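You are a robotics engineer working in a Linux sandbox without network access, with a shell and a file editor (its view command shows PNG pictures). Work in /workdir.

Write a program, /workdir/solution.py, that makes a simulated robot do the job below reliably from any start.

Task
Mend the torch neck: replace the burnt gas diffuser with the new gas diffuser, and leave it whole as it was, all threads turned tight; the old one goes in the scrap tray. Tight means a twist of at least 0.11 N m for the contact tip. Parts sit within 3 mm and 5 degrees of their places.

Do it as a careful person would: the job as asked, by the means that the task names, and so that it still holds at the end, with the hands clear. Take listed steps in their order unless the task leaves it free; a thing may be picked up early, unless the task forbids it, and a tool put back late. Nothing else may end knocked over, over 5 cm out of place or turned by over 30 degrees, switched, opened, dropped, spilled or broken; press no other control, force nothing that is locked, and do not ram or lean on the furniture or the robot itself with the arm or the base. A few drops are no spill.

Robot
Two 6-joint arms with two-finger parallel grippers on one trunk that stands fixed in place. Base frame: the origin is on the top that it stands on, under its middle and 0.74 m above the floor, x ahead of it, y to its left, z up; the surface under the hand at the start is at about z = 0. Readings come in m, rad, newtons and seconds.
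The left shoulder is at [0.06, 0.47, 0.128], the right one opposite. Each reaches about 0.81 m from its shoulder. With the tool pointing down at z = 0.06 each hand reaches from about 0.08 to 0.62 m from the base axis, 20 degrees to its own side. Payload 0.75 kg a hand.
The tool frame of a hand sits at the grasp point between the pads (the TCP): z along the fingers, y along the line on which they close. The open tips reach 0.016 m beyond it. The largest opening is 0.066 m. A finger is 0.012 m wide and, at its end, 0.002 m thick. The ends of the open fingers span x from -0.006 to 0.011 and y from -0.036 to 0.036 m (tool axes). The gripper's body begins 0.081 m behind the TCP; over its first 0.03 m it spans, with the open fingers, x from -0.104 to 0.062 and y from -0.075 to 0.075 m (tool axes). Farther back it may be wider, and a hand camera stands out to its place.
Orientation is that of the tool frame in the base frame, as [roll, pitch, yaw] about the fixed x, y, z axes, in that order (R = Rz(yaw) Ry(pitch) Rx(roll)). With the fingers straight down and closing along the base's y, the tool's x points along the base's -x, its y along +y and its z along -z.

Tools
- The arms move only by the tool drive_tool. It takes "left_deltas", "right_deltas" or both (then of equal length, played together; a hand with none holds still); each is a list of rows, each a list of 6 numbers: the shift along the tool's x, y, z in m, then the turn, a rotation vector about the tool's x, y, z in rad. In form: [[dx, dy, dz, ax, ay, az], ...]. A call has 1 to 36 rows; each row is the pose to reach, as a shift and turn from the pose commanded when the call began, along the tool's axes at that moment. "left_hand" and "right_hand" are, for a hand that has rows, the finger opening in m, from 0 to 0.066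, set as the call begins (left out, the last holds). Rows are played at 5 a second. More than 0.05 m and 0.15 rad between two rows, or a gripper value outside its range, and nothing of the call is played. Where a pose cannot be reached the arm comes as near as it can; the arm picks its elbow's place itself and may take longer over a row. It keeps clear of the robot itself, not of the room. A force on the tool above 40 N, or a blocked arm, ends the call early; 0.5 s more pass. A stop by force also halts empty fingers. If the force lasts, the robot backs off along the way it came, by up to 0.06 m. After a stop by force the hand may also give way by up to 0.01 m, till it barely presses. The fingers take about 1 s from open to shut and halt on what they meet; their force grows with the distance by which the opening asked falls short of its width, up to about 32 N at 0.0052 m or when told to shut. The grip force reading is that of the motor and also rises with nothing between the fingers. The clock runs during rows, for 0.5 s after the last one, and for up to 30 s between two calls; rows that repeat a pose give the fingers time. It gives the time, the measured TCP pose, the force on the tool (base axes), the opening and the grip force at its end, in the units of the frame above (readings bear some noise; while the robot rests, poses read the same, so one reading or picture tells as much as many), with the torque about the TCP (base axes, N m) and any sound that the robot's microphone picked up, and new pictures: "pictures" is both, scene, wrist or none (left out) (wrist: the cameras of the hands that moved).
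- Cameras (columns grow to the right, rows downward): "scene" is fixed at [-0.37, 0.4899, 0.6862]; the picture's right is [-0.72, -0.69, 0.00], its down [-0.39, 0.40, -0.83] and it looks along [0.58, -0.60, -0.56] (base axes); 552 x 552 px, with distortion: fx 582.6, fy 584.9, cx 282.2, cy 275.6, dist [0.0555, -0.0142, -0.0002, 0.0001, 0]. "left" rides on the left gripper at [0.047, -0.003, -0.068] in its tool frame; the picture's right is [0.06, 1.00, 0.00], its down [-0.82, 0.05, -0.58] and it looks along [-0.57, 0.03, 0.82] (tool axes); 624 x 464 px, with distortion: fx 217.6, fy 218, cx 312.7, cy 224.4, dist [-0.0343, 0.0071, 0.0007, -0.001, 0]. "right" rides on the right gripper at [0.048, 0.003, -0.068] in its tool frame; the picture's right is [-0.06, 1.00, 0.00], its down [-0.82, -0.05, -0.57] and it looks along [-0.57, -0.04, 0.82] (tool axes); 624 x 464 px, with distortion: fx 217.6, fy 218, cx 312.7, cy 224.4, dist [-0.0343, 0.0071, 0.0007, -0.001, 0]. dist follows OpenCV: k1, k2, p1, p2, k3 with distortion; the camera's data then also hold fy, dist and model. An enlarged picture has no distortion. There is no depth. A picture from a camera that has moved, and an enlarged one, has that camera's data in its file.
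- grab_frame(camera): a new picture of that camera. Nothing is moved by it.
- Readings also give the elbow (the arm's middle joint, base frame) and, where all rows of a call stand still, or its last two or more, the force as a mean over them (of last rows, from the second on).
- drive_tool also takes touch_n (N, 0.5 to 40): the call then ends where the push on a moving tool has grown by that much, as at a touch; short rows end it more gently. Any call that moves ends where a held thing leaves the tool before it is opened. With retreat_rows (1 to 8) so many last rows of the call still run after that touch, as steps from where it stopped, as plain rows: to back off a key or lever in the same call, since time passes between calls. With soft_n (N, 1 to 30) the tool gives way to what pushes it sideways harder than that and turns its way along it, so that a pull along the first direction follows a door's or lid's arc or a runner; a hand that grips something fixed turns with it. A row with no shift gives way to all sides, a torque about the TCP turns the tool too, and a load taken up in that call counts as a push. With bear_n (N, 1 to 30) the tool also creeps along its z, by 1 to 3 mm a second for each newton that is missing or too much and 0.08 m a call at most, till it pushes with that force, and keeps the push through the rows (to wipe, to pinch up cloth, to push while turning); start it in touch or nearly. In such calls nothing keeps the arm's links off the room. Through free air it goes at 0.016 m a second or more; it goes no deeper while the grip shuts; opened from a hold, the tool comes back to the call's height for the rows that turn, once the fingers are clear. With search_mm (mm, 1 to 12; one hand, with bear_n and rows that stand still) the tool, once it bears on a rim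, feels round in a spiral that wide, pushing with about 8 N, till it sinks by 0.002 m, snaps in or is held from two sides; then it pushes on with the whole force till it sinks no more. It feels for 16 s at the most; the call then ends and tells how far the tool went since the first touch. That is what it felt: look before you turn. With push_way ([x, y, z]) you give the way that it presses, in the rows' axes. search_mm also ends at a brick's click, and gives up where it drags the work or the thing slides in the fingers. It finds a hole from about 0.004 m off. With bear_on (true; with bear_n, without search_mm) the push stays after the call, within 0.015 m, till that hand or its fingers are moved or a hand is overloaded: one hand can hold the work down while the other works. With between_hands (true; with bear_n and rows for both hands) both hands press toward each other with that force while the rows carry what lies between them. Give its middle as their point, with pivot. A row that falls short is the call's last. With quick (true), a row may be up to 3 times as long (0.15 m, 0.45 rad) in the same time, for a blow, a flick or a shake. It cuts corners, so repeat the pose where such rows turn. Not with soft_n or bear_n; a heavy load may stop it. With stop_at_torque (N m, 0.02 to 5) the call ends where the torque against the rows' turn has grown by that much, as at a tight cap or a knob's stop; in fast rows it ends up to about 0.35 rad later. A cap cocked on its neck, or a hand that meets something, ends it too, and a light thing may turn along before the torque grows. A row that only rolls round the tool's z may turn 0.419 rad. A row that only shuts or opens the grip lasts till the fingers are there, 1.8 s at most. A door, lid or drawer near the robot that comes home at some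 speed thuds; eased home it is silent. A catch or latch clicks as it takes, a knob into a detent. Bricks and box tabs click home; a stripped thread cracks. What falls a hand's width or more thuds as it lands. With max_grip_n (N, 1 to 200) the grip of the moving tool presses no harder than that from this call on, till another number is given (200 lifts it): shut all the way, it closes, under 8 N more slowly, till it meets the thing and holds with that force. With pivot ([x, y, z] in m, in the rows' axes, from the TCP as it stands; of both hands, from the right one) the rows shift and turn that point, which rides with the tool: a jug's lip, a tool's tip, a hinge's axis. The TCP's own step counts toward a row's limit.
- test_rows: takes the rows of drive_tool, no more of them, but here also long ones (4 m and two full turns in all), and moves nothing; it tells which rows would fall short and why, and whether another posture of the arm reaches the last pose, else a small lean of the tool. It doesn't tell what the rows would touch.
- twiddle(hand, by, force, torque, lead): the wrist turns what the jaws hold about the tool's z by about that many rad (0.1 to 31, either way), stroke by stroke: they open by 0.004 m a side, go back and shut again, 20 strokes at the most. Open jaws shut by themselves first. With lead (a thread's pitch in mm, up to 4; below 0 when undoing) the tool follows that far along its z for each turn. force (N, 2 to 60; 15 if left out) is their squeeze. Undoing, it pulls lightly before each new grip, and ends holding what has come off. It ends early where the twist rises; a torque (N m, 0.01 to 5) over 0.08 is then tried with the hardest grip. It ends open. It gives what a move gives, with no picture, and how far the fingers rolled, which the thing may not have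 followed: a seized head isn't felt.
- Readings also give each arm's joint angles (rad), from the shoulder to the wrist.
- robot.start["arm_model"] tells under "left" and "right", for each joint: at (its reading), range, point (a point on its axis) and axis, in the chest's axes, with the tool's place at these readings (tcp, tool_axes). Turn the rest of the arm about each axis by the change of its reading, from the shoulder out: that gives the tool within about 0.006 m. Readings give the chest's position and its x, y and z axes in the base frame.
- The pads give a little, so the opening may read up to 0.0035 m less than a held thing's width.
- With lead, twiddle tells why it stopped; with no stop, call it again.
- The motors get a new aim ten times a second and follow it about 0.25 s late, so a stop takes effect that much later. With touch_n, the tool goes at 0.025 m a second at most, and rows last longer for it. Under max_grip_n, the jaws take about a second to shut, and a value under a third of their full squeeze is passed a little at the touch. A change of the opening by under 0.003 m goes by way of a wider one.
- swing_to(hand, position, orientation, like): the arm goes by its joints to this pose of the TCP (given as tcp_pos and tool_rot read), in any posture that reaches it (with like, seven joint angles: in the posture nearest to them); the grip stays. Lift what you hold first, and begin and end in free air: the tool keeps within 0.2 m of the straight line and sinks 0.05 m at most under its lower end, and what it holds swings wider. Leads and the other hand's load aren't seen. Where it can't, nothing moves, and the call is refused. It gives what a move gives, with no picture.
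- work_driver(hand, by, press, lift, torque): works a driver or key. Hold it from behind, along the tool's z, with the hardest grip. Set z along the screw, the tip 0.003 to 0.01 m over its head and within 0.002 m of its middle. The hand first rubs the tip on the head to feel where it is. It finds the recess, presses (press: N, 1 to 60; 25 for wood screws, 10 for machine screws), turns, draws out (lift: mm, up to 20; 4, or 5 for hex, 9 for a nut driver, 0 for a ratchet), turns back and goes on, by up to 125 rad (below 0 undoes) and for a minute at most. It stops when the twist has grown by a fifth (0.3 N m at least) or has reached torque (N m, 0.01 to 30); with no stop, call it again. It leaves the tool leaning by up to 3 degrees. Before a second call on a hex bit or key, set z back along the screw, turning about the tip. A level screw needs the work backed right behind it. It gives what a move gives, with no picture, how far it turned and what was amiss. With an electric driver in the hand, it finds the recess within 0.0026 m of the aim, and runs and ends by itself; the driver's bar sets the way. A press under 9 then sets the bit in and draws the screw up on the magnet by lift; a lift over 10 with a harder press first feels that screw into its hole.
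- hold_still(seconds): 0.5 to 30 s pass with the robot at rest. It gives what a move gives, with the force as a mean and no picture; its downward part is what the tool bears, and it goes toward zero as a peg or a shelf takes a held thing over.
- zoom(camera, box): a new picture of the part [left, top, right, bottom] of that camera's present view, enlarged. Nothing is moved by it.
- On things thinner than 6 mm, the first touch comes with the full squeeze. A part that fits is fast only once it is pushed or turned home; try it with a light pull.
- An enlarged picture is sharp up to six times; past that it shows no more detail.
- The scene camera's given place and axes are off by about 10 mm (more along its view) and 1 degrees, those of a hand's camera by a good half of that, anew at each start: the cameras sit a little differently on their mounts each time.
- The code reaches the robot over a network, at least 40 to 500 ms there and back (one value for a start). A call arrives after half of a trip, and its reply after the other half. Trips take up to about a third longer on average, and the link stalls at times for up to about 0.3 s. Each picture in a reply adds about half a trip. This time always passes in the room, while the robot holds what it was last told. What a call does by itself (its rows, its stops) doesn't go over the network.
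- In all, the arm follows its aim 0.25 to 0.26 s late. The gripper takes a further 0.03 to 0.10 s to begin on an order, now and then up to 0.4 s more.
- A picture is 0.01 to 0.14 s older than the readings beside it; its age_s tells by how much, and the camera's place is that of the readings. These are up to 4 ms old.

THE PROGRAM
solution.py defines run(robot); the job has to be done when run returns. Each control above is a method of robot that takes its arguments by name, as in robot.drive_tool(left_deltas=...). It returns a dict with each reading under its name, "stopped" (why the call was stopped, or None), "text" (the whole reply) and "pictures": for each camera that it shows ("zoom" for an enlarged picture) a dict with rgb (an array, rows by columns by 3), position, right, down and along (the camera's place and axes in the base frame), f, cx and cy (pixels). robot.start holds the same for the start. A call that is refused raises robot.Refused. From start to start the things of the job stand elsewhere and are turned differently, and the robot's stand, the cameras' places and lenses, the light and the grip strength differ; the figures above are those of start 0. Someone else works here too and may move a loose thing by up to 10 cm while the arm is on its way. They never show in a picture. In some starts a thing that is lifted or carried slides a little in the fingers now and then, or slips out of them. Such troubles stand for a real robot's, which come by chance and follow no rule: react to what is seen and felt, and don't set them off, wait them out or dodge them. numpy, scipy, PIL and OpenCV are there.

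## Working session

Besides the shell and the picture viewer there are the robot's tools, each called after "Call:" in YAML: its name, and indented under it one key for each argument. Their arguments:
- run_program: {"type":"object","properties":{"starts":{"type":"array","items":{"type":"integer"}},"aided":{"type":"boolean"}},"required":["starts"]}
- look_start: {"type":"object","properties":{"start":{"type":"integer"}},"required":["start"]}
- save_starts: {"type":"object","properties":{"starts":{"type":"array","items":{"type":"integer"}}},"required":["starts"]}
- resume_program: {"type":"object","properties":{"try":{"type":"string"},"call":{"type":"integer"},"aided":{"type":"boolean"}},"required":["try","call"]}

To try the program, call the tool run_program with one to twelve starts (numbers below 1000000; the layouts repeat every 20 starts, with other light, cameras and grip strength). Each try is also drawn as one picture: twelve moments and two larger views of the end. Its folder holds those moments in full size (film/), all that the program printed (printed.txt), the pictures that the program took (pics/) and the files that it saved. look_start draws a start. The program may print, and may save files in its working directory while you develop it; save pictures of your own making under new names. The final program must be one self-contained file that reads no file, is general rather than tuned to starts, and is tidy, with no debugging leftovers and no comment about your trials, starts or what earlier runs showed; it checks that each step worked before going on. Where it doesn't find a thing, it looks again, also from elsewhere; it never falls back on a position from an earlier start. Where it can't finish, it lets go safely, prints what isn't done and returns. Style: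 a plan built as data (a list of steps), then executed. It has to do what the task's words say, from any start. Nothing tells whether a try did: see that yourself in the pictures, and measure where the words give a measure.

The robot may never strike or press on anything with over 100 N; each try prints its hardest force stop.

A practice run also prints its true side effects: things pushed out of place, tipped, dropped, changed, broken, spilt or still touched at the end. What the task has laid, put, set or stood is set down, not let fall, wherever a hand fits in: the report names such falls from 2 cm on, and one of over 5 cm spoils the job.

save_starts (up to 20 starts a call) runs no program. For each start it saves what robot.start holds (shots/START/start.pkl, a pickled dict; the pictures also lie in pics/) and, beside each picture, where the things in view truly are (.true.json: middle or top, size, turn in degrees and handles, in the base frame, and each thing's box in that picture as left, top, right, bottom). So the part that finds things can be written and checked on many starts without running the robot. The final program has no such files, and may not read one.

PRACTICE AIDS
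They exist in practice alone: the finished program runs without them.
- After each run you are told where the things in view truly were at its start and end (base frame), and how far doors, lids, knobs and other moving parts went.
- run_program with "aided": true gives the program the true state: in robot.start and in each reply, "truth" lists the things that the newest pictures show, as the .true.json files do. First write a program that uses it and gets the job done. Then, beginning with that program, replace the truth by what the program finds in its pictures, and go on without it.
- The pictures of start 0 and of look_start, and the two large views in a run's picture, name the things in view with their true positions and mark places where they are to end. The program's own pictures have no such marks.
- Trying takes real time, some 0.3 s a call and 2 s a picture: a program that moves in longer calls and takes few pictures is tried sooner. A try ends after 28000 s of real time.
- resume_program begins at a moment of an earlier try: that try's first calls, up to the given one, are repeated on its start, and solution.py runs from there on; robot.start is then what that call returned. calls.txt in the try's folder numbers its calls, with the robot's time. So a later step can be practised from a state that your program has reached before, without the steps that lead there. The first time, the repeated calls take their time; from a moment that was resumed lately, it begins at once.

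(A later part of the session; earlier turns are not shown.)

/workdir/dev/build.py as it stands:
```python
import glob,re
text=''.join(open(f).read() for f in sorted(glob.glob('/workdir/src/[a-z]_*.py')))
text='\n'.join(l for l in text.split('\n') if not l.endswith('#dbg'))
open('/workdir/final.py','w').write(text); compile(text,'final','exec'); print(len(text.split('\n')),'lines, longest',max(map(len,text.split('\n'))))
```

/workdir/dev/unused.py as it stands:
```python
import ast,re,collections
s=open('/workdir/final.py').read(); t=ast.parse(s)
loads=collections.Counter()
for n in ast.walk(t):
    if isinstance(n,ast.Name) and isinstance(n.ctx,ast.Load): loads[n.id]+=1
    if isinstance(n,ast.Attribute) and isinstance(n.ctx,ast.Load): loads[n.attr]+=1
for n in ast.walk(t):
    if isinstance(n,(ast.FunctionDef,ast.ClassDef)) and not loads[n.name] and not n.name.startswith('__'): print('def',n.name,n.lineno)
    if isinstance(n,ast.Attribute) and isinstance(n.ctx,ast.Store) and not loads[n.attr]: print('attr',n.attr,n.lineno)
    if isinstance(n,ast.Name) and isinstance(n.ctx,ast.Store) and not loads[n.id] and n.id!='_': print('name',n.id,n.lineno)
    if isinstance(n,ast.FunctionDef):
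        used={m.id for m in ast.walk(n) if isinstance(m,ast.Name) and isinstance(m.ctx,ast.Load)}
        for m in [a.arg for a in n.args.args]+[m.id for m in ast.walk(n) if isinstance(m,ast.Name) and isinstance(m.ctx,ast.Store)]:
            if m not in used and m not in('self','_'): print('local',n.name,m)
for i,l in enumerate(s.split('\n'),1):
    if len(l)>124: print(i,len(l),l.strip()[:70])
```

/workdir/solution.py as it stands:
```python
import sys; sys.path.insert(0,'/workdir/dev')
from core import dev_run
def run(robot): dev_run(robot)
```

```bash
cd /workdir && grep -h "pulled" runs/069_*/dbg.txt runs/070_*/dbg.txt | cut -c1-80
```

```text
   pulled [-0.12  -0.294  7.426] 0.0126 [ 1.5  2.4 -1.1] None
   pulled [ 0.294 -0.133  2.515] 0.0126 [ -0.7  -3.3 -15.5] None
   pulled [0.185 0.033 5.004] 0.0127 [ -6.1 -15.4  -9.5] None
   pulled [0.107 0.22  0.239] 0.0127 [ -6.  -16.4 -17.1] None
   pulled [-1.329 -0.109  8.005] 0.0126 [ -5.7 -13.7  -7.5] None
   pulled [0.129 0.333 0.222] 0.0126 [ -7.1 -18.3 -18.1] None
   pulled [-0.002 -0.101  0.151] 0.0127 [ -3.4  14.3 -13.8] None
   pulled [-0.867  0.053  4.285] 0.0127 [-2.3  7.2 -7.1] None
   pulled [-0.002 -0.118  0.169] 0.0127 [ -5.8  14.2 -15. ] None
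   pulled [-0.068 -1.239  4.694] 0.0128 [ -4.9 -17.7  -8.8] None
   pulled [-0.191  0.103  0.135] 0.0128 [ -6.8 -19.3 -24. ] None
   pulled [3.968 1.964 5.131] 0.0129 [-7.8 17.  -8.3] None
   pulled [0.098 0.008 0.092] 0.0129 [ -7.8  16.5 -17.2] None
   pulled [-0.252  0.047  7.696] 0.0126 [ -2.5 -15.6  -8. ] None
   pulled [0.003 0.111 0.133] 0.0126 [ -2.1 -13.  -15.6] None
   pulled [-0.078 -0.03   2.7  ] 0.013 [-2.2 -5.7 -8.5] None
   pulled [0.106 0.111 0.136] 0.013 [ -7.9 -16.6 -15.4] None
   pulled [0.002 0.1   0.027] 0.0127 [ -5.5  13.9 -20.7] None
   pulled [-0.817  0.055  4.759] 0.0127 [-3.9  8.2 -7.9] None
   pulled [0.101 0.091 0.165] 0.0127 [ -8.8  17.1 -19.3] None
   pulled [-0.142 -0.175  5.9  ] 0.0129 [-2.2 -6.4 -7.6] None
   pulled [0.102 0.001 0.11 ] 0.0129 [ -1.5  -9.6 -20.7] None
   pulled [0.269 0.507 7.407] 0.0126 [-12.  -24.3 -11.9] None
   pulled [0.127 0.2   0.219] 0.0126 [-10.9 -22.2 -22.8] None
   pulled [ 0.179 -0.223  9.1  ] 0.0127 [ -2.4 -14.3  -8.2] None
   pulled [0.106 0.121 0.133] 0.0127 [ -3.7 -12.9 -20.5] None
   pulled [-0.376 -0.324 10.504] 0.0127 [-7.  -9.6 -5. ] None
   pulled [0.076 0.107 0.044] 0.0127 [3.9 6.4 4.7] stopped in row 2 (right hand)
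   pulled [0.406 0.872 6.495] 0.0126 [ -5.4 -11.7  -8. ] None
   pulled [0.199 0.408 0.111] 0.0126 [ -5.2  -9.7 -10.2] None
   pulled [-0.958 -0.636  6.23 ] 0.0128 [-3.3 -7.7 -7. ] None
   pulled [-0.002 -0.004  0.11 ] 0.0128 [ -4.4 -14.8 -18.4] None
   pulled [1.727 1.342 6.363] 0.0127 [-2.4 20.7 -9.7] None
   pulled [ 0.015 -0.276  0.046] 0.0127 [ 0.6 12.7 -3.5] None
   pulled [-0.095 -0.601  3.205] 0.0128 [-2.2 -6.5 -8.7] None
   pulled [-0.083  0.222  0.181] 0.0128 [ -6.1 -17.1 -17.6] None
   pulled [-0.766 -0.351  4.206] 0.0127 [-1.5 -9.7 -7.1] None
   pulled [ 0.015 -0.214  2.013] 0.0127 [ -1.2 -14.7 -22.5] None
   pulled [-0.107 -0.192  0.077] 0.0126 [ -7.1  20.1 -10.8] None
   pulled [ 0.331 -0.642  5.119] 0.0126 [-7.7 17.4 -7.7] None
   pulled [-0.011 -0.287  0.237] 0.0126 [-11.5  25.8 -21.5] None
   pulled [-1.385  0.885  8.478] 0.0126 [-15.4 -21.4 -11.3] None
   pulled [0.072 0.246 0.182] 0.0126 [-13.4 -22.7  -7. ] None
   pulled [-0.548  0.398  6.107] 0.0125 [-0.2  1.4 -2.8] None
   pulled [ 0.147 -0.445  4.327] 0.0125 [ -2.7 -13.6 -26.1] None
   pulled [-0.196 -0.612  4.512] 0.0127 [-1.5 -5.5 -8.6] None
   pulled [0.01  0.123 0.197] 0.0127 [ -7.  -21.4 -23.7] None
   pulled [ 0.457 -0.475  7.296] 0.0127 [ -2.8 -10.4  -6.9] None
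   pulled [0.005 0.202 0.103] 0.0127 [ -1.   -7.2 -17.6] None
   pulled [-0.245  0.162  3.872] 0.0126 [-5.3 12.6 -6.8] None
   pulled [-0.008 -0.282  0.012] 0.0126 [ -7.6  18.2 -10. ] None
```

```bash
cd /workdir && cat src/h_eyes.py
```

```text
# ---------------------------------------------------------------- looking

class Eyes:
    """Keeps the world and the arms' poses up to date from the hand cameras."""
    NEAR, FAR, ASTRAY = (0.002, 0.01), (0.006, 0.03), (0.015, 0.05)    # how far off (m, rad) an arm may be

    def __init__(self, robot, world):
        self.robot, self.world = robot, world
        self.lenses = {arm: View(robot.start['pictures'][arm.side]) for arm in world.arms}
        self.overview = []

    def look(self, arm, at=None, radius=0.0):
        """A hand camera's whole view, or a view enlarged on a ball around a point."""
        if at is None:
            view = View(self.robot.grab_frame(camera=arm.side)['pictures'][arm.side])
        else:
            lens = self.lenses[arm]
            lens.pose = arm.pose @ arm.mount
            share = np.clip(lens.f[1] * radius / norm(at - lens.pose[:3, 3]) / lens.size[1], 1 / 12, 1 / 2)
            middle = np.clip(lens.pixels(at), share * lens.size, (1 - share) * lens.size)
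            corners = [int(round(v)) for v in np.r_[middle - share * lens.size, middle + share * lens.size]]
            view = View(self.robot.zoom(camera=arm.side, box=corners)['pictures']['zoom'])
        view.pose = arm.pose @ arm.mount @ inverse(arm.read @ arm.given_mount) @ view.pose
        view.screen = [placed(arm.pose, fingers_solid(arm.width))]
        return view

    def load(self, arm):
        return [placed(arm.pose @ arm.in_hand, arm.held.shape.solid)] if arm.held else []

    def calibrate(self, arm):
        """Finds where the camera sits on the hand, from the finger ends; the clearest finding is kept."""
        views, shapes = [], []
        for width in (0.012, 0.05):
            arm.fingers(width)
            view = self.look(arm, apply(arm.pose, [0.004, 0, FINGER_END]), 0.029)
            view.pose, view.screen = arm.given_mount @ inverse(arm.pose @ arm.mount) @ view.pose, []
            views.append(view)
            shapes.append(fingers_shape(arm.width))
        fit = Fit(views, shapes, np.eye(4), views[0].pose, [0.006] * 3 + [0.008] * 3)
        note('fingers', arm, fit) #dbg
        if fit.support > arm.mount_support:
            arm.mount, arm.mount_support = inverse(fit.pose) @ arm.given_mount, fit.support

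    def torch_fits(self, views):
        """The fits of the whole torch in those views from above that show it."""
        shroud = self.world.parts['shroud']
        whole = stand_shape() + neck_shape() + shroud.shape.at(shift(Z * shroud.seat))
        fit_in = lambda view, guess: Fit([view], whole, guess, above(guess, 0.1), [0.013, 0.013, 0.006, 0.03, 0.03, 0.06])
        plates = [(view, PLATE.find([view])) for view in views]
        fits = [fit_in(view, plate @ spin(Z, yaw) @ shift(-0.055 * Y))
                for view, plate in plates if plate is not None for yaw in (0, np.pi)]
        best = max(fits, key=lambda fit: fit.support ** 2 * fit.count, default=None)
        if best is None or best.support < 0.5:
            raise Trouble('the torch is not to be seen')
        fits += [fit_in(view, best.guess) for view, plate in plates
                 if plate is None and PLATE.shown(view, best.guess @ shift(0.055 * Y))]
        for fit in fits: note('torch', None, fit) #dbg
        apart = lambda fit: norm(as_row(inverse(best.guess) @ fit.guess) * [1, 1, 1, 0, 0, 0.2])
        return [fit for fit in fits if fit.support > 0.45 and apart(fit) < 0.08]

    def map_table(self, views):
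        """Finds the torch and the things that stand about in views from above."""
        world, fits = self.world, self.torch_fits(views)
        top = np.mean([apply(fit.pose, 0.17 * Z) for fit in fits], axis=0)
        across = np.mean([fit.pose[:3, 0] for fit in fits], axis=0)
        world.torch = on_table(top[0], top[1], np.arctan2(across[1], across[0]))
        for fit in fits:
            fit.views[0].pose = world.torch @ inverse(fit.pose) @ fit.views[0].pose
        for part in world.parts.values():
            if part.mounted:
                part.pose = world.seat(part)
        places = {name: panel.find(views) for name, (panel, _) in world.FURNITURE.items()}
        world.places = {name: pose for name, pose in places.items() if pose is not None}
        self.overview = views

    def fit_torch(self, arm, doubt, close=None):
        """Fits the torch to what a hand's camera shows, if wanted in a close view that is centred on some height."""
        world, views = self.world, []
        if doubt != self.NEAR:
            views.append(self.look(arm))
        views.append(self.look(arm, apply(world.torch, Z * (close or 0.165)), 0.03 if close else 0.055))
        fit = Fit(views, world.torch_shape(), world.torch, arm.pose, np.repeat(doubt, 3), self.load(arm))
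        note('fix', arm, fit) #dbg
        return fit

    def fix(self, arm, doubt, close=None):
        """Corrects the arm's pose by the torch."""
        fit = self.fit_torch(arm, doubt, close)
        if fit.support > 0.5:
            arm.correct(self.world.torch @ inverse(fit.pose))
        elif doubt != self.ASTRAY:
            self.fix(arm, self.FAR if doubt == self.NEAR else self.ASTRAY)
        else:
            raise Trouble(f'the {arm.side} camera does not show the torch clearly')

    def check_grip(self, arm):
        """Measures how the part sits in the fingers, in which it may have slid or swung."""
        part, pose = arm.held, arm.pose @ arm.in_hand
        view = self.look(arm, apply(pose, Z * part.length / 2), 0.55 * part.length + 0.014)
        pivot = arm.pose @ frame(np.c_[np.cross(Y, arm.in_hand[:3, 2]), Y, arm.in_hand[:3, 2]], PAD)
        pivot[:3, :3] = Rotation.from_matrix(pivot[:3, :3]).as_matrix()
        fits = []
        for scale, turning in ((1, 0.012), (2.5, 0.3 if part.has_flats else 0.012)):
            spread = [0.0015 * scale, 0.0004, (0.002 + 0.07 * part.length) * scale, 0.012, 0.07 * scale ** 1.5, turning]
            fits.append(Fit([view], part.shape, pose, pivot, spread))
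            note('grip', arm, fits[-1]) #dbg
            if fits[-1].support > 0.65:
                break
        fit = max(fits, key=lambda fit: fit.support)
        if fit.support > 0.45:
            arm.in_hand = inverse(arm.pose) @ fit.pose

    def on_torch(self, arm, part, guess):
        """Tells whether a part is on the torch, and if so notes how high it stands and how it is turned."""
        view = self.look(arm, apply(guess, Z * part.length / 2), 0.5 * part.length + 0.008)
        fit = Fit([view], part.shape, guess, guess, [0.0004, 0.0004, 0.002, 0.004, 0.004, 0.25 * part.has_flats],
                  [self.world.torch_shape(part).at(self.world.torch).solid])
        note('on torch ' + part.name, arm, fit) #dbg
        if fit.support > 0.45:
            part.pose, part.mounted = guess @ from_row(as_row(inverse(guess) @ fit.pose) * [0, 0, 1, 0, 0, 1]), True
        return fit.support > 0.45

    def measure(self, arm, part):
        if not self.on_torch(arm, part, part.pose):
            part.pose, part.mounted = None, False
            raise Trouble(f'the {part.name} is not to be seen on the torch')

    def seek_on_torch(self, arm, part):
        """Tells whether a lost part has dropped on the torch, down to its seat or on to a rim."""
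        options = []
        for height in (part.seat, ENTRY, None):
            part.pose, part.mounted = (above(self.world.torch, height), True) if height else (None, False)
            options.append((self.fit_torch(arm, self.FAR), height))
        fit, height = max(options, key=lambda option: option[0].support)
        if fit.support > 0.5:
            arm.correct(self.world.torch @ inverse(fit.pose))
            if any(self.on_torch(arm, part, above(self.world.torch, foot)) for foot in (height or part.seat, ENTRY)):
                return True
        return part.name == 'shroud' and self.seek_aslant(arm, part)

    def seek_aslant(self, arm, part):
        """Tells whether the lost shroud has dropped over the tip and hangs there aslant, and if so notes its pose."""
        foot = above(self.world.torch, ENTRY + 0.004)
        view = self.look(arm, apply(foot, Z * part.length / 2), 0.07)
        fit = max((Fit([view], part.shape, foot @ spin(Z, heading) @ spin(X, 0.25), foot, [0.004] * 3 + [0.08, 0.08, 0.001])
                   for heading in HEADINGS[::3]), key=lambda fit: fit.support * (fit.count >= 45))
        note('aslant', arm, fit) #dbg
        if fit.support > 0.6 and fit.count >= 45:
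            part.pose, part.mounted = frame(fit.pose[:3, :3], foot[:3, 3]), True
            arm.correct(part.pose @ inverse(fit.pose))
        return part.mounted

    def spots(self, view, part):
        """Pixels where a view shows a spot of the part's colour and size on the table or in the tray."""
        _, _, stats, pixels = cv2.connectedComponentsWithStats(view.masks[part.colour].astype('u1'))
        places = view.on_level(pixels, part.radius)
        depth = (places - view.pose[:3, 3]) @ view.pose[:3, 2]
        share = stats[:, cv2.CC_STAT_AREA] * depth ** 2 / (view.f[0] ** 2 * 2 * part.radius * part.length)
        keep = within_work_area(places) & (share > 0.15) & (share < 4)
        keep[keep] = view.clear(places[keep], self.world.look_alikes(part))
        return pixels[keep][np.argsort(np.abs(np.log(share[keep])))][:4]

    def sight(self, arm, part, guesses, doubt):
        """Looks closely for a part that stands or lies on the table; tells whether it is there, and notes its pose."""
        middles = [apply(guess, Z * part.length / 2) for guess in guesses]
        view = self.look(arm, middles[0], 0.5 * part.length + 0.008 + 2.5 * doubt[0])
        spreads = [np.repeat(doubt, 3) * [1, 1, 1, 1, 1, 8 * (part.has_flats or lies(guess))] for guess in guesses]
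        fits = [Fit([view], part.shape, guess, shift(middle), spread, self.world.things(part)[1:2])
                for guess, middle, spread in zip(guesses, middles, spreads)]
        fit = max(fits, key=lambda fit: fit.support * (fit.count >= 45))
        note('sight ' + part.name, arm, fit) #dbg
        if fit.support < 0.55 or fit.count < 45:
            return False
        part.pose = fit.motion(fit.x * [1, 1, 0, 0, 0, 1]) @ fit.guess
        if norm((part.pose - view.pose)[:3, 3]) < 0.2:
            arm.correct(part.pose @ inverse(fit.pose))
        return True

    def spot(self, arm, part, view=None):
        """Looks for a part in all that a hand's camera shows; once it has been handled it may lie on its side."""
        view, ground = view or self.look(arm), self.world.ground
        for pixel in self.spots(view, part):
            standing, lying = (ground(view.on_level(pixel, height)[0]) for height in (part.length / 2, part.radius))
            if self.sight(arm, part, [shift(standing)] + (part.lying(lying) if part.handled else []), self.FAR):
                return True
        return False

    def sight_tray(self, arm, anew):
        """Finds the tray in a hand camera's view, near its last place or anew; tells whether it is there."""
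        view = self.look(arm)
        guess = TRAY.find([view]) if anew else self.world.places.get('tray')
        if guess is None:
            return False
        fit = Fit([view], tray_shape(), guess, guess, [0.012, 0.012, 0.005, 0.02, 0.02, 0.1], self.load(arm))
        note('tray', arm, fit) #dbg
        if fit.support > 0.55:
            self.world.places['tray'] = on_table(*fit.pose[:2, 3], np.arctan2(fit.pose[1, 0], fit.pose[0, 0]))
        return fit.support > 0.55

    def bare(self, views, places, radius):
        """Which places the views show as bare table, out to that radius."""
        disc = np.vstack([circle(16) * radius * k / 3 for k in range(4)])
        shares = []
        for view in views:
            pixels = view.pixels(places[:, None] + disc)
            shares.append((view.sample(view.masks['table'], pixels) & view.shows(pixels)).mean(1))
        return np.max(shares, axis=0) > 0.96

    def still_bare(self, arm, place):
        """Tells whether nothing has come to stand on a place under the hand."""
        view = self.look(arm)
        disc = place[:3, 3] + np.vstack([circle(6 * k) * 0.006 * k for k in range(1, 6)])
        pixels = view.pixels(disc[view.clear(disc, self.load(arm))])
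        pixels = pixels[view.shows(pixels)]
        foreign = np.any([view.sample(view.masks[colour], pixels) for colour in ('red', 'white', 'wood')], axis=0)
        print('   foreign', foreign.sum(), len(pixels)) #dbg
        return foreign.sum() < 4
```

```bash
cd /workdir && cat src/c_solid.py src/d_fit.py
```

```text
# ---------------------------------------------------------------- solids
# A solid is a function that gives the signed distance of points from it.

def box(pose, half):
    back = inverse(pose)

    def distance(points):
        out = np.abs(apply(back, points)) - half
        return norm(np.maximum(out, 0), axis=-1) + np.minimum(out.max(-1), 0)
    return distance


def rod(a, b, radius):
    a, along = np.asarray(a, float), np.subtract(b, a)

    def distance(points):
        share = np.clip((points - a) @ along / (along @ along), 0, 1)
        return norm(points - a - share[..., None] * along, axis=-1) - radius
    return distance


def drum(pose, radius, height):
    back = inverse(pose)

    def distance(points):
        local = apply(back, points)
        out = np.stack([norm(local[..., :2], axis=-1) - radius, np.abs(local[..., 2] - height / 2) - height / 2], -1)
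        return norm(np.maximum(out, 0), axis=-1) + np.minimum(out.max(-1), 0)
    return distance


def placed(pose, solid, shrunk=0.0):
    back = inverse(pose)
    return lambda points: solid(apply(back, points)) + shrunk


def union(solids):
    solids = list(solids)
    return lambda points: np.min([solid(points) for solid in solids], axis=0)


def fingers_solid(width):
    """The two wedge-shaped fingers, in the tool frame."""
    def distance(points):
        x, y, back = points[..., 0], np.abs(points[..., 1]) - width / 2, FINGER_END - points[..., 2]
        return np.max([-back, -y, x - 0.0092 - 0.2 * back, -x - 0.0012 - 0.36 * back, y - 0.002 - 0.55 * back], axis=0)
    return distance


# ---------------------------------------------------------------- fitting edge models to pictures
# An edge point is a row of: place, direction along the edge, direction out of the thing, and its
# tint, which says how log RGB changes from outside to inside.

RED, BLUE, YELLOW = np.array([1, -.7, -.3]), np.array([-.3, -.7, 1]), np.array([.7, .3, -1])
GREY, SOOT, STEEL = np.array([.9, -.8, .4]), np.array([-.25, -.1, -.65]), np.array([.8, .4, -.4])
BRIGHT, DARK, EITHER = np.array([.4, .4, .2]), np.array([-.4, -.4, -.2]), np.zeros(3)


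class View:
    """A picture and its camera."""

    def __init__(self, picture):
        self.rgb = picture['rgb'].astype('f4')
        axes = np.c_[picture['right'], picture['down'], picture['along']]
        self.pose = frame(Rotation.from_matrix(axes).as_matrix(), picture['position'])
        self.f = np.array([picture['f'], picture.get('fy', picture['f'])])
        self.centre = np.array([picture['cx'], picture['cy']])
        self.dist = np.array(picture.get('dist', np.zeros(5)), float)
        self.size = np.array(self.rgb.shape[1::-1])
        self.screen = []    # solids of the own hand that hide things

    @cached_property
    def masks(self):
        return colour_masks(self)

    def pixels(self, points):
        local = (points - self.pose[:3, 3]) @ self.pose[:3, :3]
        x, y = np.moveaxis(np.clip(local[..., :2] / np.maximum(local[..., 2:], 1e-3), -3, 3), -1, 0)
        k1, k2, p1, p2, _ = self.dist
        r2 = x * x + y * y
        swell = 1 + k1 * r2 + k2 * r2 * r2
        return self.centre + self.f * np.stack([x * swell + 2 * p1 * x * y + p2 * (r2 + 2 * x * x),
                                                y * swell + p1 * (r2 + 2 * y * y) + 2 * p2 * x * y], -1)

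    def on_level(self, pixels, height):
        """Where the rays through these pixels meet a level plane."""
        flat = (np.reshape(pixels, (-1, 1, 2)) - self.centre) / self.f
        flat = cv2.undistortPoints(flat, np.eye(3), self.dist)[:, 0]
        rays = np.c_[flat, np.ones(len(flat))] @ self.pose[:3, :3].T
        return self.pose[:3, 3] + rays * (height - self.pose[2, 3]) / np.minimum(rays[:, 2:], -1e-3)

    def shows(self, pixels, margin=0):
        return ((pixels >= margin) & (pixels <= self.size - 1 - margin)).all(-1)

    def sample(self, image, pixels):
        index = np.clip(np.rint(pixels).astype(int), 0, self.size - 1)
        return image[index[..., 1], index[..., 0]]

    def clear(self, points, solids=()):
        """Which points have a free line of sight."""
        solids = [*solids, *self.screen]
        way = self.pose[:3, 3] - points
        length = norm(way, axis=-1, keepdims=True)
        steps = np.cumsum(np.minimum(0.0006 * 1.15 ** np.arange(50), 0.004))
        steps = np.c_[np.minimum(steps, length), np.maximum(length - np.arange(0.05, 0.12, 0.004), steps[0])]
        probes = points[:, None] + unit(way)[:, None] * steps[..., None]
        return (union(solids)(probes) > -2e-4).all(1) if solids else np.ones(len(points), bool)


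def edge_points(places, along, outward, tint):
    return np.hstack([np.broadcast_to(part, places.shape) for part in (places, along, outward, tint)])


def edge_line(a, b, outward, tint, count):
    a, b = np.array(a, float), np.array(b, float)
    return edge_points(a + np.outer((np.arange(count) + .5) / count, b - a), unit(b - a), outward, tint)


def circle(count):
    angles = np.arange(count) * 2 * np.pi / count
    return np.c_[np.cos(angles), np.sin(angles), np.zeros(count)]


class Shape:
    """A thing as the cameras see it: its edges from a given eye, and the solid that hides them."""

    def __init__(self, edges, solid):
        self.edges, self.solid = edges, solid

    def __add__(self, other):
        return Shape(lambda eye: np.vstack([self.edges(eye), other.edges(eye)]), union([self.solid, other.solid]))

    def at(self, pose):
        def edges(eye):
            rows = self.edges(apply(inverse(pose), eye))
            turned = rows[:, 3:9].reshape(-1, 2, 3) @ pose[:3, :3].T
            return np.c_[apply(pose, rows[:, :3]), turned.reshape(-1, 6), rows[:, 9:]]
        return Shape(edges, placed(pose, self.solid))

    def blank(self):
        """The thing only as something that hides others."""
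        return Shape(lambda eye: np.zeros((0, 12)), self.solid)


def turned_shape(profile, count=36):
    """A turned part. Its convex profile runs out along the bottom, up, and in along the top, as rows of
    radius (mm), height (mm), the tint of the face that follows, and the tint of the ring itself
    where the faces on both sides of it show (None: no edge is seen there)."""
    corners = np.array([row[:2] for row in profile]) * 1e-3
    runs = unit(np.diff(corners, axis=0))
    normals, radial = np.c_[runs[:, 1], -runs[:, 0]], circle(count)
    lift = lambda pair, spokes=radial: pair[0] * spokes + pair[1] * Z

    def edges(eye):
        rows = []
        for i in range(1, len(corners) - 1):
            ring = lift(corners[i])
            before, after = (np.sum(unit(eye - ring) * lift(normals[k]), 1) for k in (i - 1, i))
            outward = lift(unit(normals[i - 1] + normals[i]))
            for mask, out, tint in (((before > 0.05) & (after < 0), outward, profile[i - 1][2]),
                                    ((before < 0) & (after > 0.05), outward, profile[i][2]),
                                    ((before > 0.15) & (after > 0.15), lift(runs[i]), profile[i][3])):
                if tint is not None:
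                    rows.append(edge_points(ring, np.cross(Z, radial), out, tint)[mask])
        for (r0, z0), (r1, z1), row in zip(corners, corners[1:], profile):
            slant = (r0 + (r1 - r0) * (eye[2] - z0) / max(z1 - z0, 1e-6)) / max(norm(eye[:2]), 1e-6)
            if z1 - z0 > 0.004 and abs(slant) < 1 and row[2] is not None:
                for side in (1, -1):
                    spoke = turn(Z * (np.arctan2(eye[1], eye[0]) + side * np.arccos(slant))) @ X
                    rows.append(edge_line(lift((r0, z0), spoke), lift((r1, z1), spoke), spoke, row[2],
                                          int(min(4 + 350 * (z1 - z0), 18))))
        return np.vstack(rows)

    def solid(points):
        section = np.stack([norm(points[..., :2], axis=-1), points[..., 2]], -1)
        return (section @ normals.T - np.sum(corners[:-1] * normals, 1)).max(-1)
    return Shape(edges, solid)


class Outline:
    """The edge points of a shape that one view can show, and their normals in the picture."""

    def __init__(self, view, shape, pose, others=()):
        shape = shape.at(pose)
        rows = shape.edges(view.pose[:3, 3])
        rows = rows[view.shows(view.pixels(rows[:, :3]), 3)]
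        rows = rows[view.clear(rows[:, :3], [shape.solid, *others])]
        self.view, self.points, self.tints = view, rows[:, :3], rows[:, 9:]
        self.pixels = view.pixels(self.points)
        along, out = (view.pixels(self.points + 1e-4 * rows[:, k:k + 3]) - self.pixels for k in (3, 6))
        self.normals = unit(along[:, ::-1] * [1, -1])
        self.normals *= np.sign(np.sum(self.normals * out, 1))[:, None]

    def offsets(self, motions):
        """How far (px) each motion of the shape takes each point along its normal."""
        moved = self.points @ np.swapaxes(motions[:, :3, :3], 1, 2) + motions[:, None, :3, 3]
        return np.sum((self.view.pixels(moved) - self.pixels) * self.normals, -1)

    def contrast(self, motions, scale):
        """For each motion, how well the tints agree with the picture blurred to a scale (px)."""
        image = cv2.GaussianBlur(np.log(self.view.rgb + 10), (0, 0), 0.6 * scale)
        moved = self.view.pixels(self.points @ np.swapaxes(motions[:, :3, :3], 1, 2) + motions[:, None, :3, 3])
        step = (self.view.sample(image, moved - scale * self.normals)
                - self.view.sample(image, moved + scale * self.normals))
        agreement = np.where(self.tints.any(1), np.sum(step * self.tints, -1), 0.15 * np.abs(step).sum(-1))
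        return (np.tanh(agreement / 0.25) * self.view.shows(moved)).sum(-1)

    def match(self, reach):
        """The offset (px) to the best edge within reach of each point, and whether there is one."""
        across = np.arange(-reach - 3, reach + 3.01, 0.5)
        grid = (self.pixels[:, None, None] + self.normals[:, None, None] * across[:, None, None]
                + (self.normals[:, ::-1] * [1, -1])[:, None, None] * np.array([-1.5, 0, 1.5])[:, None])
        strips = cv2.remap(self.view.rgb, grid.reshape(len(grid), -1, 2).astype('f4'), None, cv2.INTER_LINEAR,
                           borderMode=cv2.BORDER_REPLICATE).reshape(*grid.shape[:3], 3).mean(2)
        slope = -2 * gaussian_filter1d(strips, 2, axis=1, order=1)
        relative = slope / (gaussian_filter1d(strips, 3, axis=1) + 10)
        strength = np.maximum(np.einsum('nsk,nk->ns', relative, self.tints),
                              np.where(self.tints.any(1), 0.2, 0.5)[:, None] * norm(relative, axis=2))
        strength = (strength * np.exp(-0.5 * (across / reach) ** 2))[:, 6:-6]
        each, best = np.arange(len(grid)), strength.argmax(1)
        found = (strength[each, best] > 0.025) & (best > 0) & (best < strength.shape[1] - 1)
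        near = best[:, None] + 6 + np.arange(-4, 5)
        weight = np.maximum(np.einsum('nsk,nk->ns', slope[each[:, None], near], slope[each, best + 6]), 0) ** 2
        return (weight * across[near]).sum(1) / (weight.sum(1) + 1e-9), found


class Fit:
    """The pose of a shape in some views, starting from a guess.

    The guess may be off by `spread`: one sigma of shift along, and turn about, the axes of the frame
    `pivot`. `support` is the share of the shape's edge points that were found where the fit puts them."""

    def __init__(self, views, shape, guess, pivot, spread, others=()):
        self.views, self.guess, self.others = views, guess, others
        self.shapes = shape if isinstance(shape, list) else [shape] * len(views)
        self.pivot, self.spread = pivot, np.array(spread, float)
        results = [self.polish(x) for x in [np.zeros(6), *self.search()]]
        self.support, self.count, self.x = max(results, key=lambda result: result[0] - 0.003 * result[2] @ result[2])
        self.pose = self.motion(self.x) @ guess

    def motion(self, x):
        row = x * self.spread
        return self.pivot @ frame(turn(row[..., 3:]), row[..., :3]) @ inverse(self.pivot)

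    def outlines(self, x):
        found = [Outline(view, shape, self.motion(x) @ self.guess, self.others)
                 for view, shape in zip(self.views, self.shapes)]
        return [outline for outline in found if len(outline.points)]

    def slopes(self, outline, x):
        return outline.offsets(self.motion(x + 1e-3 * np.eye(6)) @ inverse(self.motion(x))).T / 1e-3

    def search(self):
        """Random search from coarse to fine in the first view; gives the best few distinct poses."""
        random = np.random.default_rng(0)
        outline = Outline(self.views[0], self.shapes[0], self.guess, self.others)
        if len(outline.points) < 10:
            return []
        slopes = self.slopes(outline, np.zeros(6))
        metric = slopes.T @ slopes / len(slopes)
        scale = max(np.sqrt(np.trace(metric)) / 4, 1.5)
        crowd = np.vstack([np.zeros(6), 1.3 * random.normal(size=(1500, 6))])
        for _ in range(int(np.log(scale / 1.2) / 0.35) + 3):
            score = outline.contrast(self.motion(crowd), scale) / len(slopes) - 0.004 * (crowd ** 2).sum(1)
            crowd, best = crowd[np.argsort(-score)], []
            while len(crowd) and len(best) < 12:
                best.append(crowd[0])
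                apart = crowd - crowd[0]
                crowd = crowd[np.sum(apart @ metric * apart, 1) > scale ** 2]
            noise = np.linalg.cholesky(np.linalg.inv(4 * metric / scale ** 2 + 2 * np.eye(6)))
            parents = np.repeat(best, 120 // (1 + np.arange(len(best))), axis=0)
            crowd = np.vstack([best, parents + random.normal(size=parents.shape) @ noise.T])
            scale = max(scale * 0.7, 1.2)
        return best[:3]

    def polish(self, x):
        widest = min(view.f[0] for view in self.views)
        for reach in (4, 3, 2):
            outlines = self.outlines(x)
            if not outlines:
                return 0, 0, x
            matches = [o.match(reach * (o.view.f[0] / widest) ** (0.3 * (reach - 1.5))) for o in outlines]
            miss, found = (np.concatenate(part) for part in zip(*matches))
            slopes = np.vstack([self.slopes(outline, x) for outline in outlines])
            change = np.zeros(6)
            for sigma in np.geomspace(reach, 0.6, 6):
                weight = 0.5 * found / (1 + ((miss - slopes @ change) / sigma) ** 2) ** 2 / max(sigma, 1) ** 2
                change = np.linalg.solve(slopes.T @ (slopes * weight[:, None]) + np.eye(6), slopes.T @ (weight * miss) - x)
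            x = x + change
        hits = found * np.exp(-0.5 * ((miss - slopes @ change) / 0.8) ** 2)
        return hits.sum() / max(len(hits), 20), len(hits), x
```

```bash
cd /workdir && cat src/e_parts.py src/f_colour.py; grep -n "print(" final.py; grep -nE "#dbg|note\(|D\.|truth|open\(|pickle" final.py
```

```text
# ---------------------------------------------------------------- the things of the job
# The torch's frame lies on the table under its upright end, with y toward its foot plate.
# A part's frame lies at its foot, with z along its axis.

FINGER_END = 0.016


def stand_shape():
    middle, half = np.array([0, 0.055, 0]), np.array([0.04, 0.0597, 0])

    def edges(eye):
        rows = []
        for out in (X, -X, Y, -Y):
            centre, run = middle + out * half, 0.95 * np.cross(Z, out) * half
            centre = centre + Z * (0 if (eye - centre) @ out > 0 else 0.0077)
            rows.append(edge_line(centre - run, centre + run, out, BLUE, 14))
        for x, y in ((1, 1), (1, -1), (-1, 1), (-1, -1)):
            bolt = middle + [0.03 * x, 0.0478 * y, 0.009]
            rows.append(edge_points(bolt + 0.0064 * circle(10), np.cross(Z, circle(10)), circle(10), STEEL))
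        return np.vstack(rows)
    return Shape(edges, union([box(shift([0, 0.05, 0.047]) @ spin(X, np.pi / 4), [0.025, 0.022, 0.018]),
                               rod([0, 0, 0.1], [0, 0.068, 0.028], 0.013), rod([0, 0, 0.1], [0, 0, 0.12], 0.011)]))


def neck_shape():
    collar = [(0, 116.1, None, None), (12.35, 116.1, DARK, None), (13.35, 117.1, DARK, None),
              (13.35, 131, DARK, None), (12.35, 132, None, None), (0, 132, None, None)]
    body = [(0, 132, None, None), (10.75, 132, YELLOW, None), (10.75, 148.5, YELLOW, None),
            (9.25, 150, YELLOW, None), (0, 150, None, None)]
    return turned_shape(collar) + turned_shape(body)


def stud_shape():
    return turned_shape([(0, 145, None, None), (5.75, 145, YELLOW, None), (5.75, 172.4, YELLOW, None),
                         (5.15, 173, YELLOW, None), (4.38, 173, BRIGHT, None), (3.88, 172.4, BRIGHT, BRIGHT),
                         (3.88, 165, None, None)])


def diffuser_shape(side, end):
    return turned_shape([(6.5, 0.58, None, None), (7.08, 0, side, None), (9.4, 0, side, None), (9.98, 0.58, side, DARK),
                         (9.98, 23.42, end, DARK), (9.4, 24, end, None), (7.08, 24, BRIGHT, None),
                         (6.5, 23.42, BRIGHT, BRIGHT), (6.5, 0.58, None, None)])


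def shroud_shape():
    return turned_shape([(10.6, 0, RED, None), (13.48, 0, RED, EITHER), (13.48, 3.74, YELLOW, RED),
                         (13.48, 15.53, RED, -RED), (13.48, 55.65, RED, None), (10.45, 78, RED, DARK),
                         (8.36, 78, BRIGHT, BRIGHT), (8.36, 60, None, None)])


def tip_shape():
    cone = turned_shape([(0, 28, None, None), (6, 28, EITHER, None), (3.47, 42, RED, EITHER), (0, 42, None, None)], 24)
    stub = turned_shape([(0, 0, RED, None), (3.2, 0, RED, EITHER), (3.2, 8, None, None), (0, 8, None, None)], 12)
    corners, flats = circle(6) * 0.007 / np.cos(np.pi / 6), circle(12)[1::2]
    low, high = 0.008 * Z, 0.028 * Z

    def edges(eye):
        rows = [np.zeros((0, 12))]
        facing = np.sum(unit(eye - corners - high) * flats, 1)
        for k, (a, b, flat) in enumerate(zip(corners, np.roll(corners, -1, 0), flats)):
            if facing[k] > 0.05:
                rows.append(edge_line(a + low, b + low, -Z, EITHER, 5))
            if facing[k] > 0.05 or eye[2] > high[2]:
                rows.append(edge_line(a + high, b + high, flat + Z, EITHER if facing[k] > 0 else RED, 5))
            if max(facing[k], facing[k - 1]) > 0.05:
                out, tint = (np.cross(Z, a), EITHER) if min(facing[k], facing[k - 1]) > 0 else (a, RED)
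                rows.append(edge_line(a + low, a + high, out, tint, 7))
        return np.vstack(rows)

    def solid(points):
        return np.maximum((points @ flats.T).max(-1) - 0.007, np.abs(points[..., 2] - 0.018) - 0.01)
    return Shape(edges, solid) + cone + stub


def wire_shape(rows):
    """Edges that are the same from every side and hide nothing."""
    return Shape(lambda eye: np.vstack(rows), lambda points: np.ones(points.shape[:-1]))


def tray_shape():
    half, rows = np.array([0.065, 0.05, 0]), []
    for out in (X, -X, Y, -Y):
        centre, run = out * half + 0.03 * Z, np.cross(Z, out) * (half - 0.02)
        rows.append(edge_line(centre - run, centre + run, out, RED, 16))
    return wire_shape(rows)


def fingers_shape(width):
    rows = []
    for side in (1, -1):
        front, back, outer, back_root, outer_root = [1, side, 1] * (Y * (width / 2 - 0.000085) + 1e-3 * np.array(
            [(9, 0, 16), (-1, 0, 16.04), (9, 1.6, 16), (-7.91, 1.92, -3.96), (12.87, 10.75, -4)]))
        rows += [edge_line(front, back, -side * Y, DARK, 12), edge_line(front, outer, X + Z, DARK, 3),
                 edge_line(back, back_root, -side * Y, DARK, 16), edge_line(outer, outer_root, side * Y, DARK, 16)]
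    return wire_shape(rows)


# ---------------------------------------------------------------- finding things by their colour

def colour_masks(view):
    """Which pixels have which colour, judged against the green of the table."""
    red, green, blue = np.moveaxis(np.log(cv2.GaussianBlur(view.rgb, (0, 0), 0.6) + 5), -1, 0)
    tones = np.stack([red - green, blue - green, green], -1)
    table = (tones[..., 0] < -0.1) & (tones[..., 1] < -0.05) & (green > 3.3)
    table[int(view.centre[1]):] &= table[:int(view.centre[1])].sum() < 5000
    red, blue, light = np.moveaxis(tones - (np.median(tones[table], 0) if table.any() else (-0.2, -0.2, 4.5)), -1, 0)
    return {'table': (np.abs(red) < 0.15) & (np.abs(blue) < 0.15) & (light > -0.9),
            'blue': (blue > 0.28) & (red < 0.3) & (light > -1.7) & (light < 0.1),
            'red': (red > 0.5) & (blue > -0.12) & (light > -2.2),
            'wood': (red > 0.33) & (red < 0.7) & (blue < 0) & (light > -0.45),
            'white': (red > 0.1) & (red < 0.36) & (blue > -0.02) & (light > 0.2),
            'brown': (red > 0.45) & (blue < -0.12) & (light > -1.9),
            'soot': (red > 0.22) & (red < 0.85) & (blue < 0.03) & (light < -0.35)}


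def on_table(x, y, yaw=0.0):
    return frame(turn(np.multiply.outer(yaw, Z)), np.stack([x, y, 0 * x], -1))


def within_work_area(points):
    return (points[..., 0] > -0.2) & (points[..., 0] < 0.6) & (np.abs(points[..., 1]) < 0.52)


class Panel:
    """A coloured rectangle on a thing that stands on the table."""

    def __init__(self, colour, pose, half, rim):
        steps = np.linspace(-1, 1, 7)
        grid = np.array([(a, b, 0) for a in steps for b in steps])
        border = grid[np.abs(grid).max(1) == 1]
        half, rim = np.append(half, 0), np.array([rim, rim, 0])
        self.colour, self.height, self.size = colour, pose[2, 3], half.max()
        self.inside = apply(pose, np.vstack([grid * (half - 0.4 * rim), border * (half - rim)]))
        self.outside = apply(pose, np.vstack([border * (half + 0.6 * rim), border * (half + 1.5 * rim)]))

    def score(self, views, places):
        poses, total = on_table(*places.T), 0
        for view in views:
            own, table = view.masks[self.colour].astype('f4'), view.masks['table']
            for points, sign in ((self.inside, 1), (self.outside, -0.7)):
                pixels = view.pixels(points @ np.swapaxes(poses[:, :3, :3], 1, 2) + poses[:, None, :3, 3])
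                total = total + sign * (view.sample(own - table, pixels) * view.shows(pixels)).mean(1)
        return total

    def shown(self, view, pose):
        return self.score([view], np.array([[pose[0, 3], pose[1, 3], np.arctan2(pose[1, 0], pose[0, 0])]]))[0] > 0

    def find(self, views):
        """The thing's pose, or None."""
        random, seeds = np.random.default_rng(0), [np.zeros((0, 3))]
        for view in views:
            pixels = np.argwhere(view.masks[self.colour])[:, ::-1].astype(float)
            if len(pixels):
                points = view.on_level(random.choice(pixels, 3000), self.height)
                seeds.append(points[within_work_area(points)][:1600 // len(views)])
        places = np.vstack(seeds)
        if not len(places):
            return None
        places[:, 2] = random.uniform(-np.pi, np.pi, len(places))
        for step in range(10):
            best = places[np.argsort(-self.score(views, places))[:max(40 - 5 * step, 5)]]
            spread = np.array([self.size, self.size, 1.3]) * 0.3 * 0.7 ** step
            places = np.vstack([best, random.choice(best, 400) + random.normal(size=(400, 3)) * spread])
        place = best.mean(0) if np.ptp(best, axis=0).max() < 0.05 else best[0]
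        scores = [self.score([view], place[None])[0] for view in views]
        print('   panel', self.colour, place, np.round(scores, 2)) if len(views) > 1 else None #dbg
        return on_table(*place) if max(scores) > 0.75 and sum(scores) > 0.4 else None


PLATE = Panel('blue', shift([0, 0, 0.008]), (0.04, 0.06), 0.012)
TRAY = Panel('red', shift([0, 0, 0.025]), (0.065, 0.05), 0.012)
BLOCK = Panel('wood', shift([0, 0, 0.02]), (0.045, 0.025), 0.01)
LEAFLET = Panel('white', shift([0, -0.0225, 0.133]) @ spin(X, 1.064), (0.21, 0.1515), 0.02)
1783:                print('  trouble:', trouble)
1812:        print(words)
1815:            print('Not done:', '; '.join(entry[0] for entry in PLAN[index:]))
1817:    print('Done: the torch neck is whole with its new diffuser, and the burnt one is in the scrap tray.')
```

```bash
cd /workdir && python dev/build.py && python dev/unused.py && cp final.py solution.py && cp final.py final_v071.py && rm -rf src_bak3 && cp -r src src_bak3 && python -c "import ast;ast.parse(open('solution.py').read())"
```

```text
1818 lines, longest 124
```

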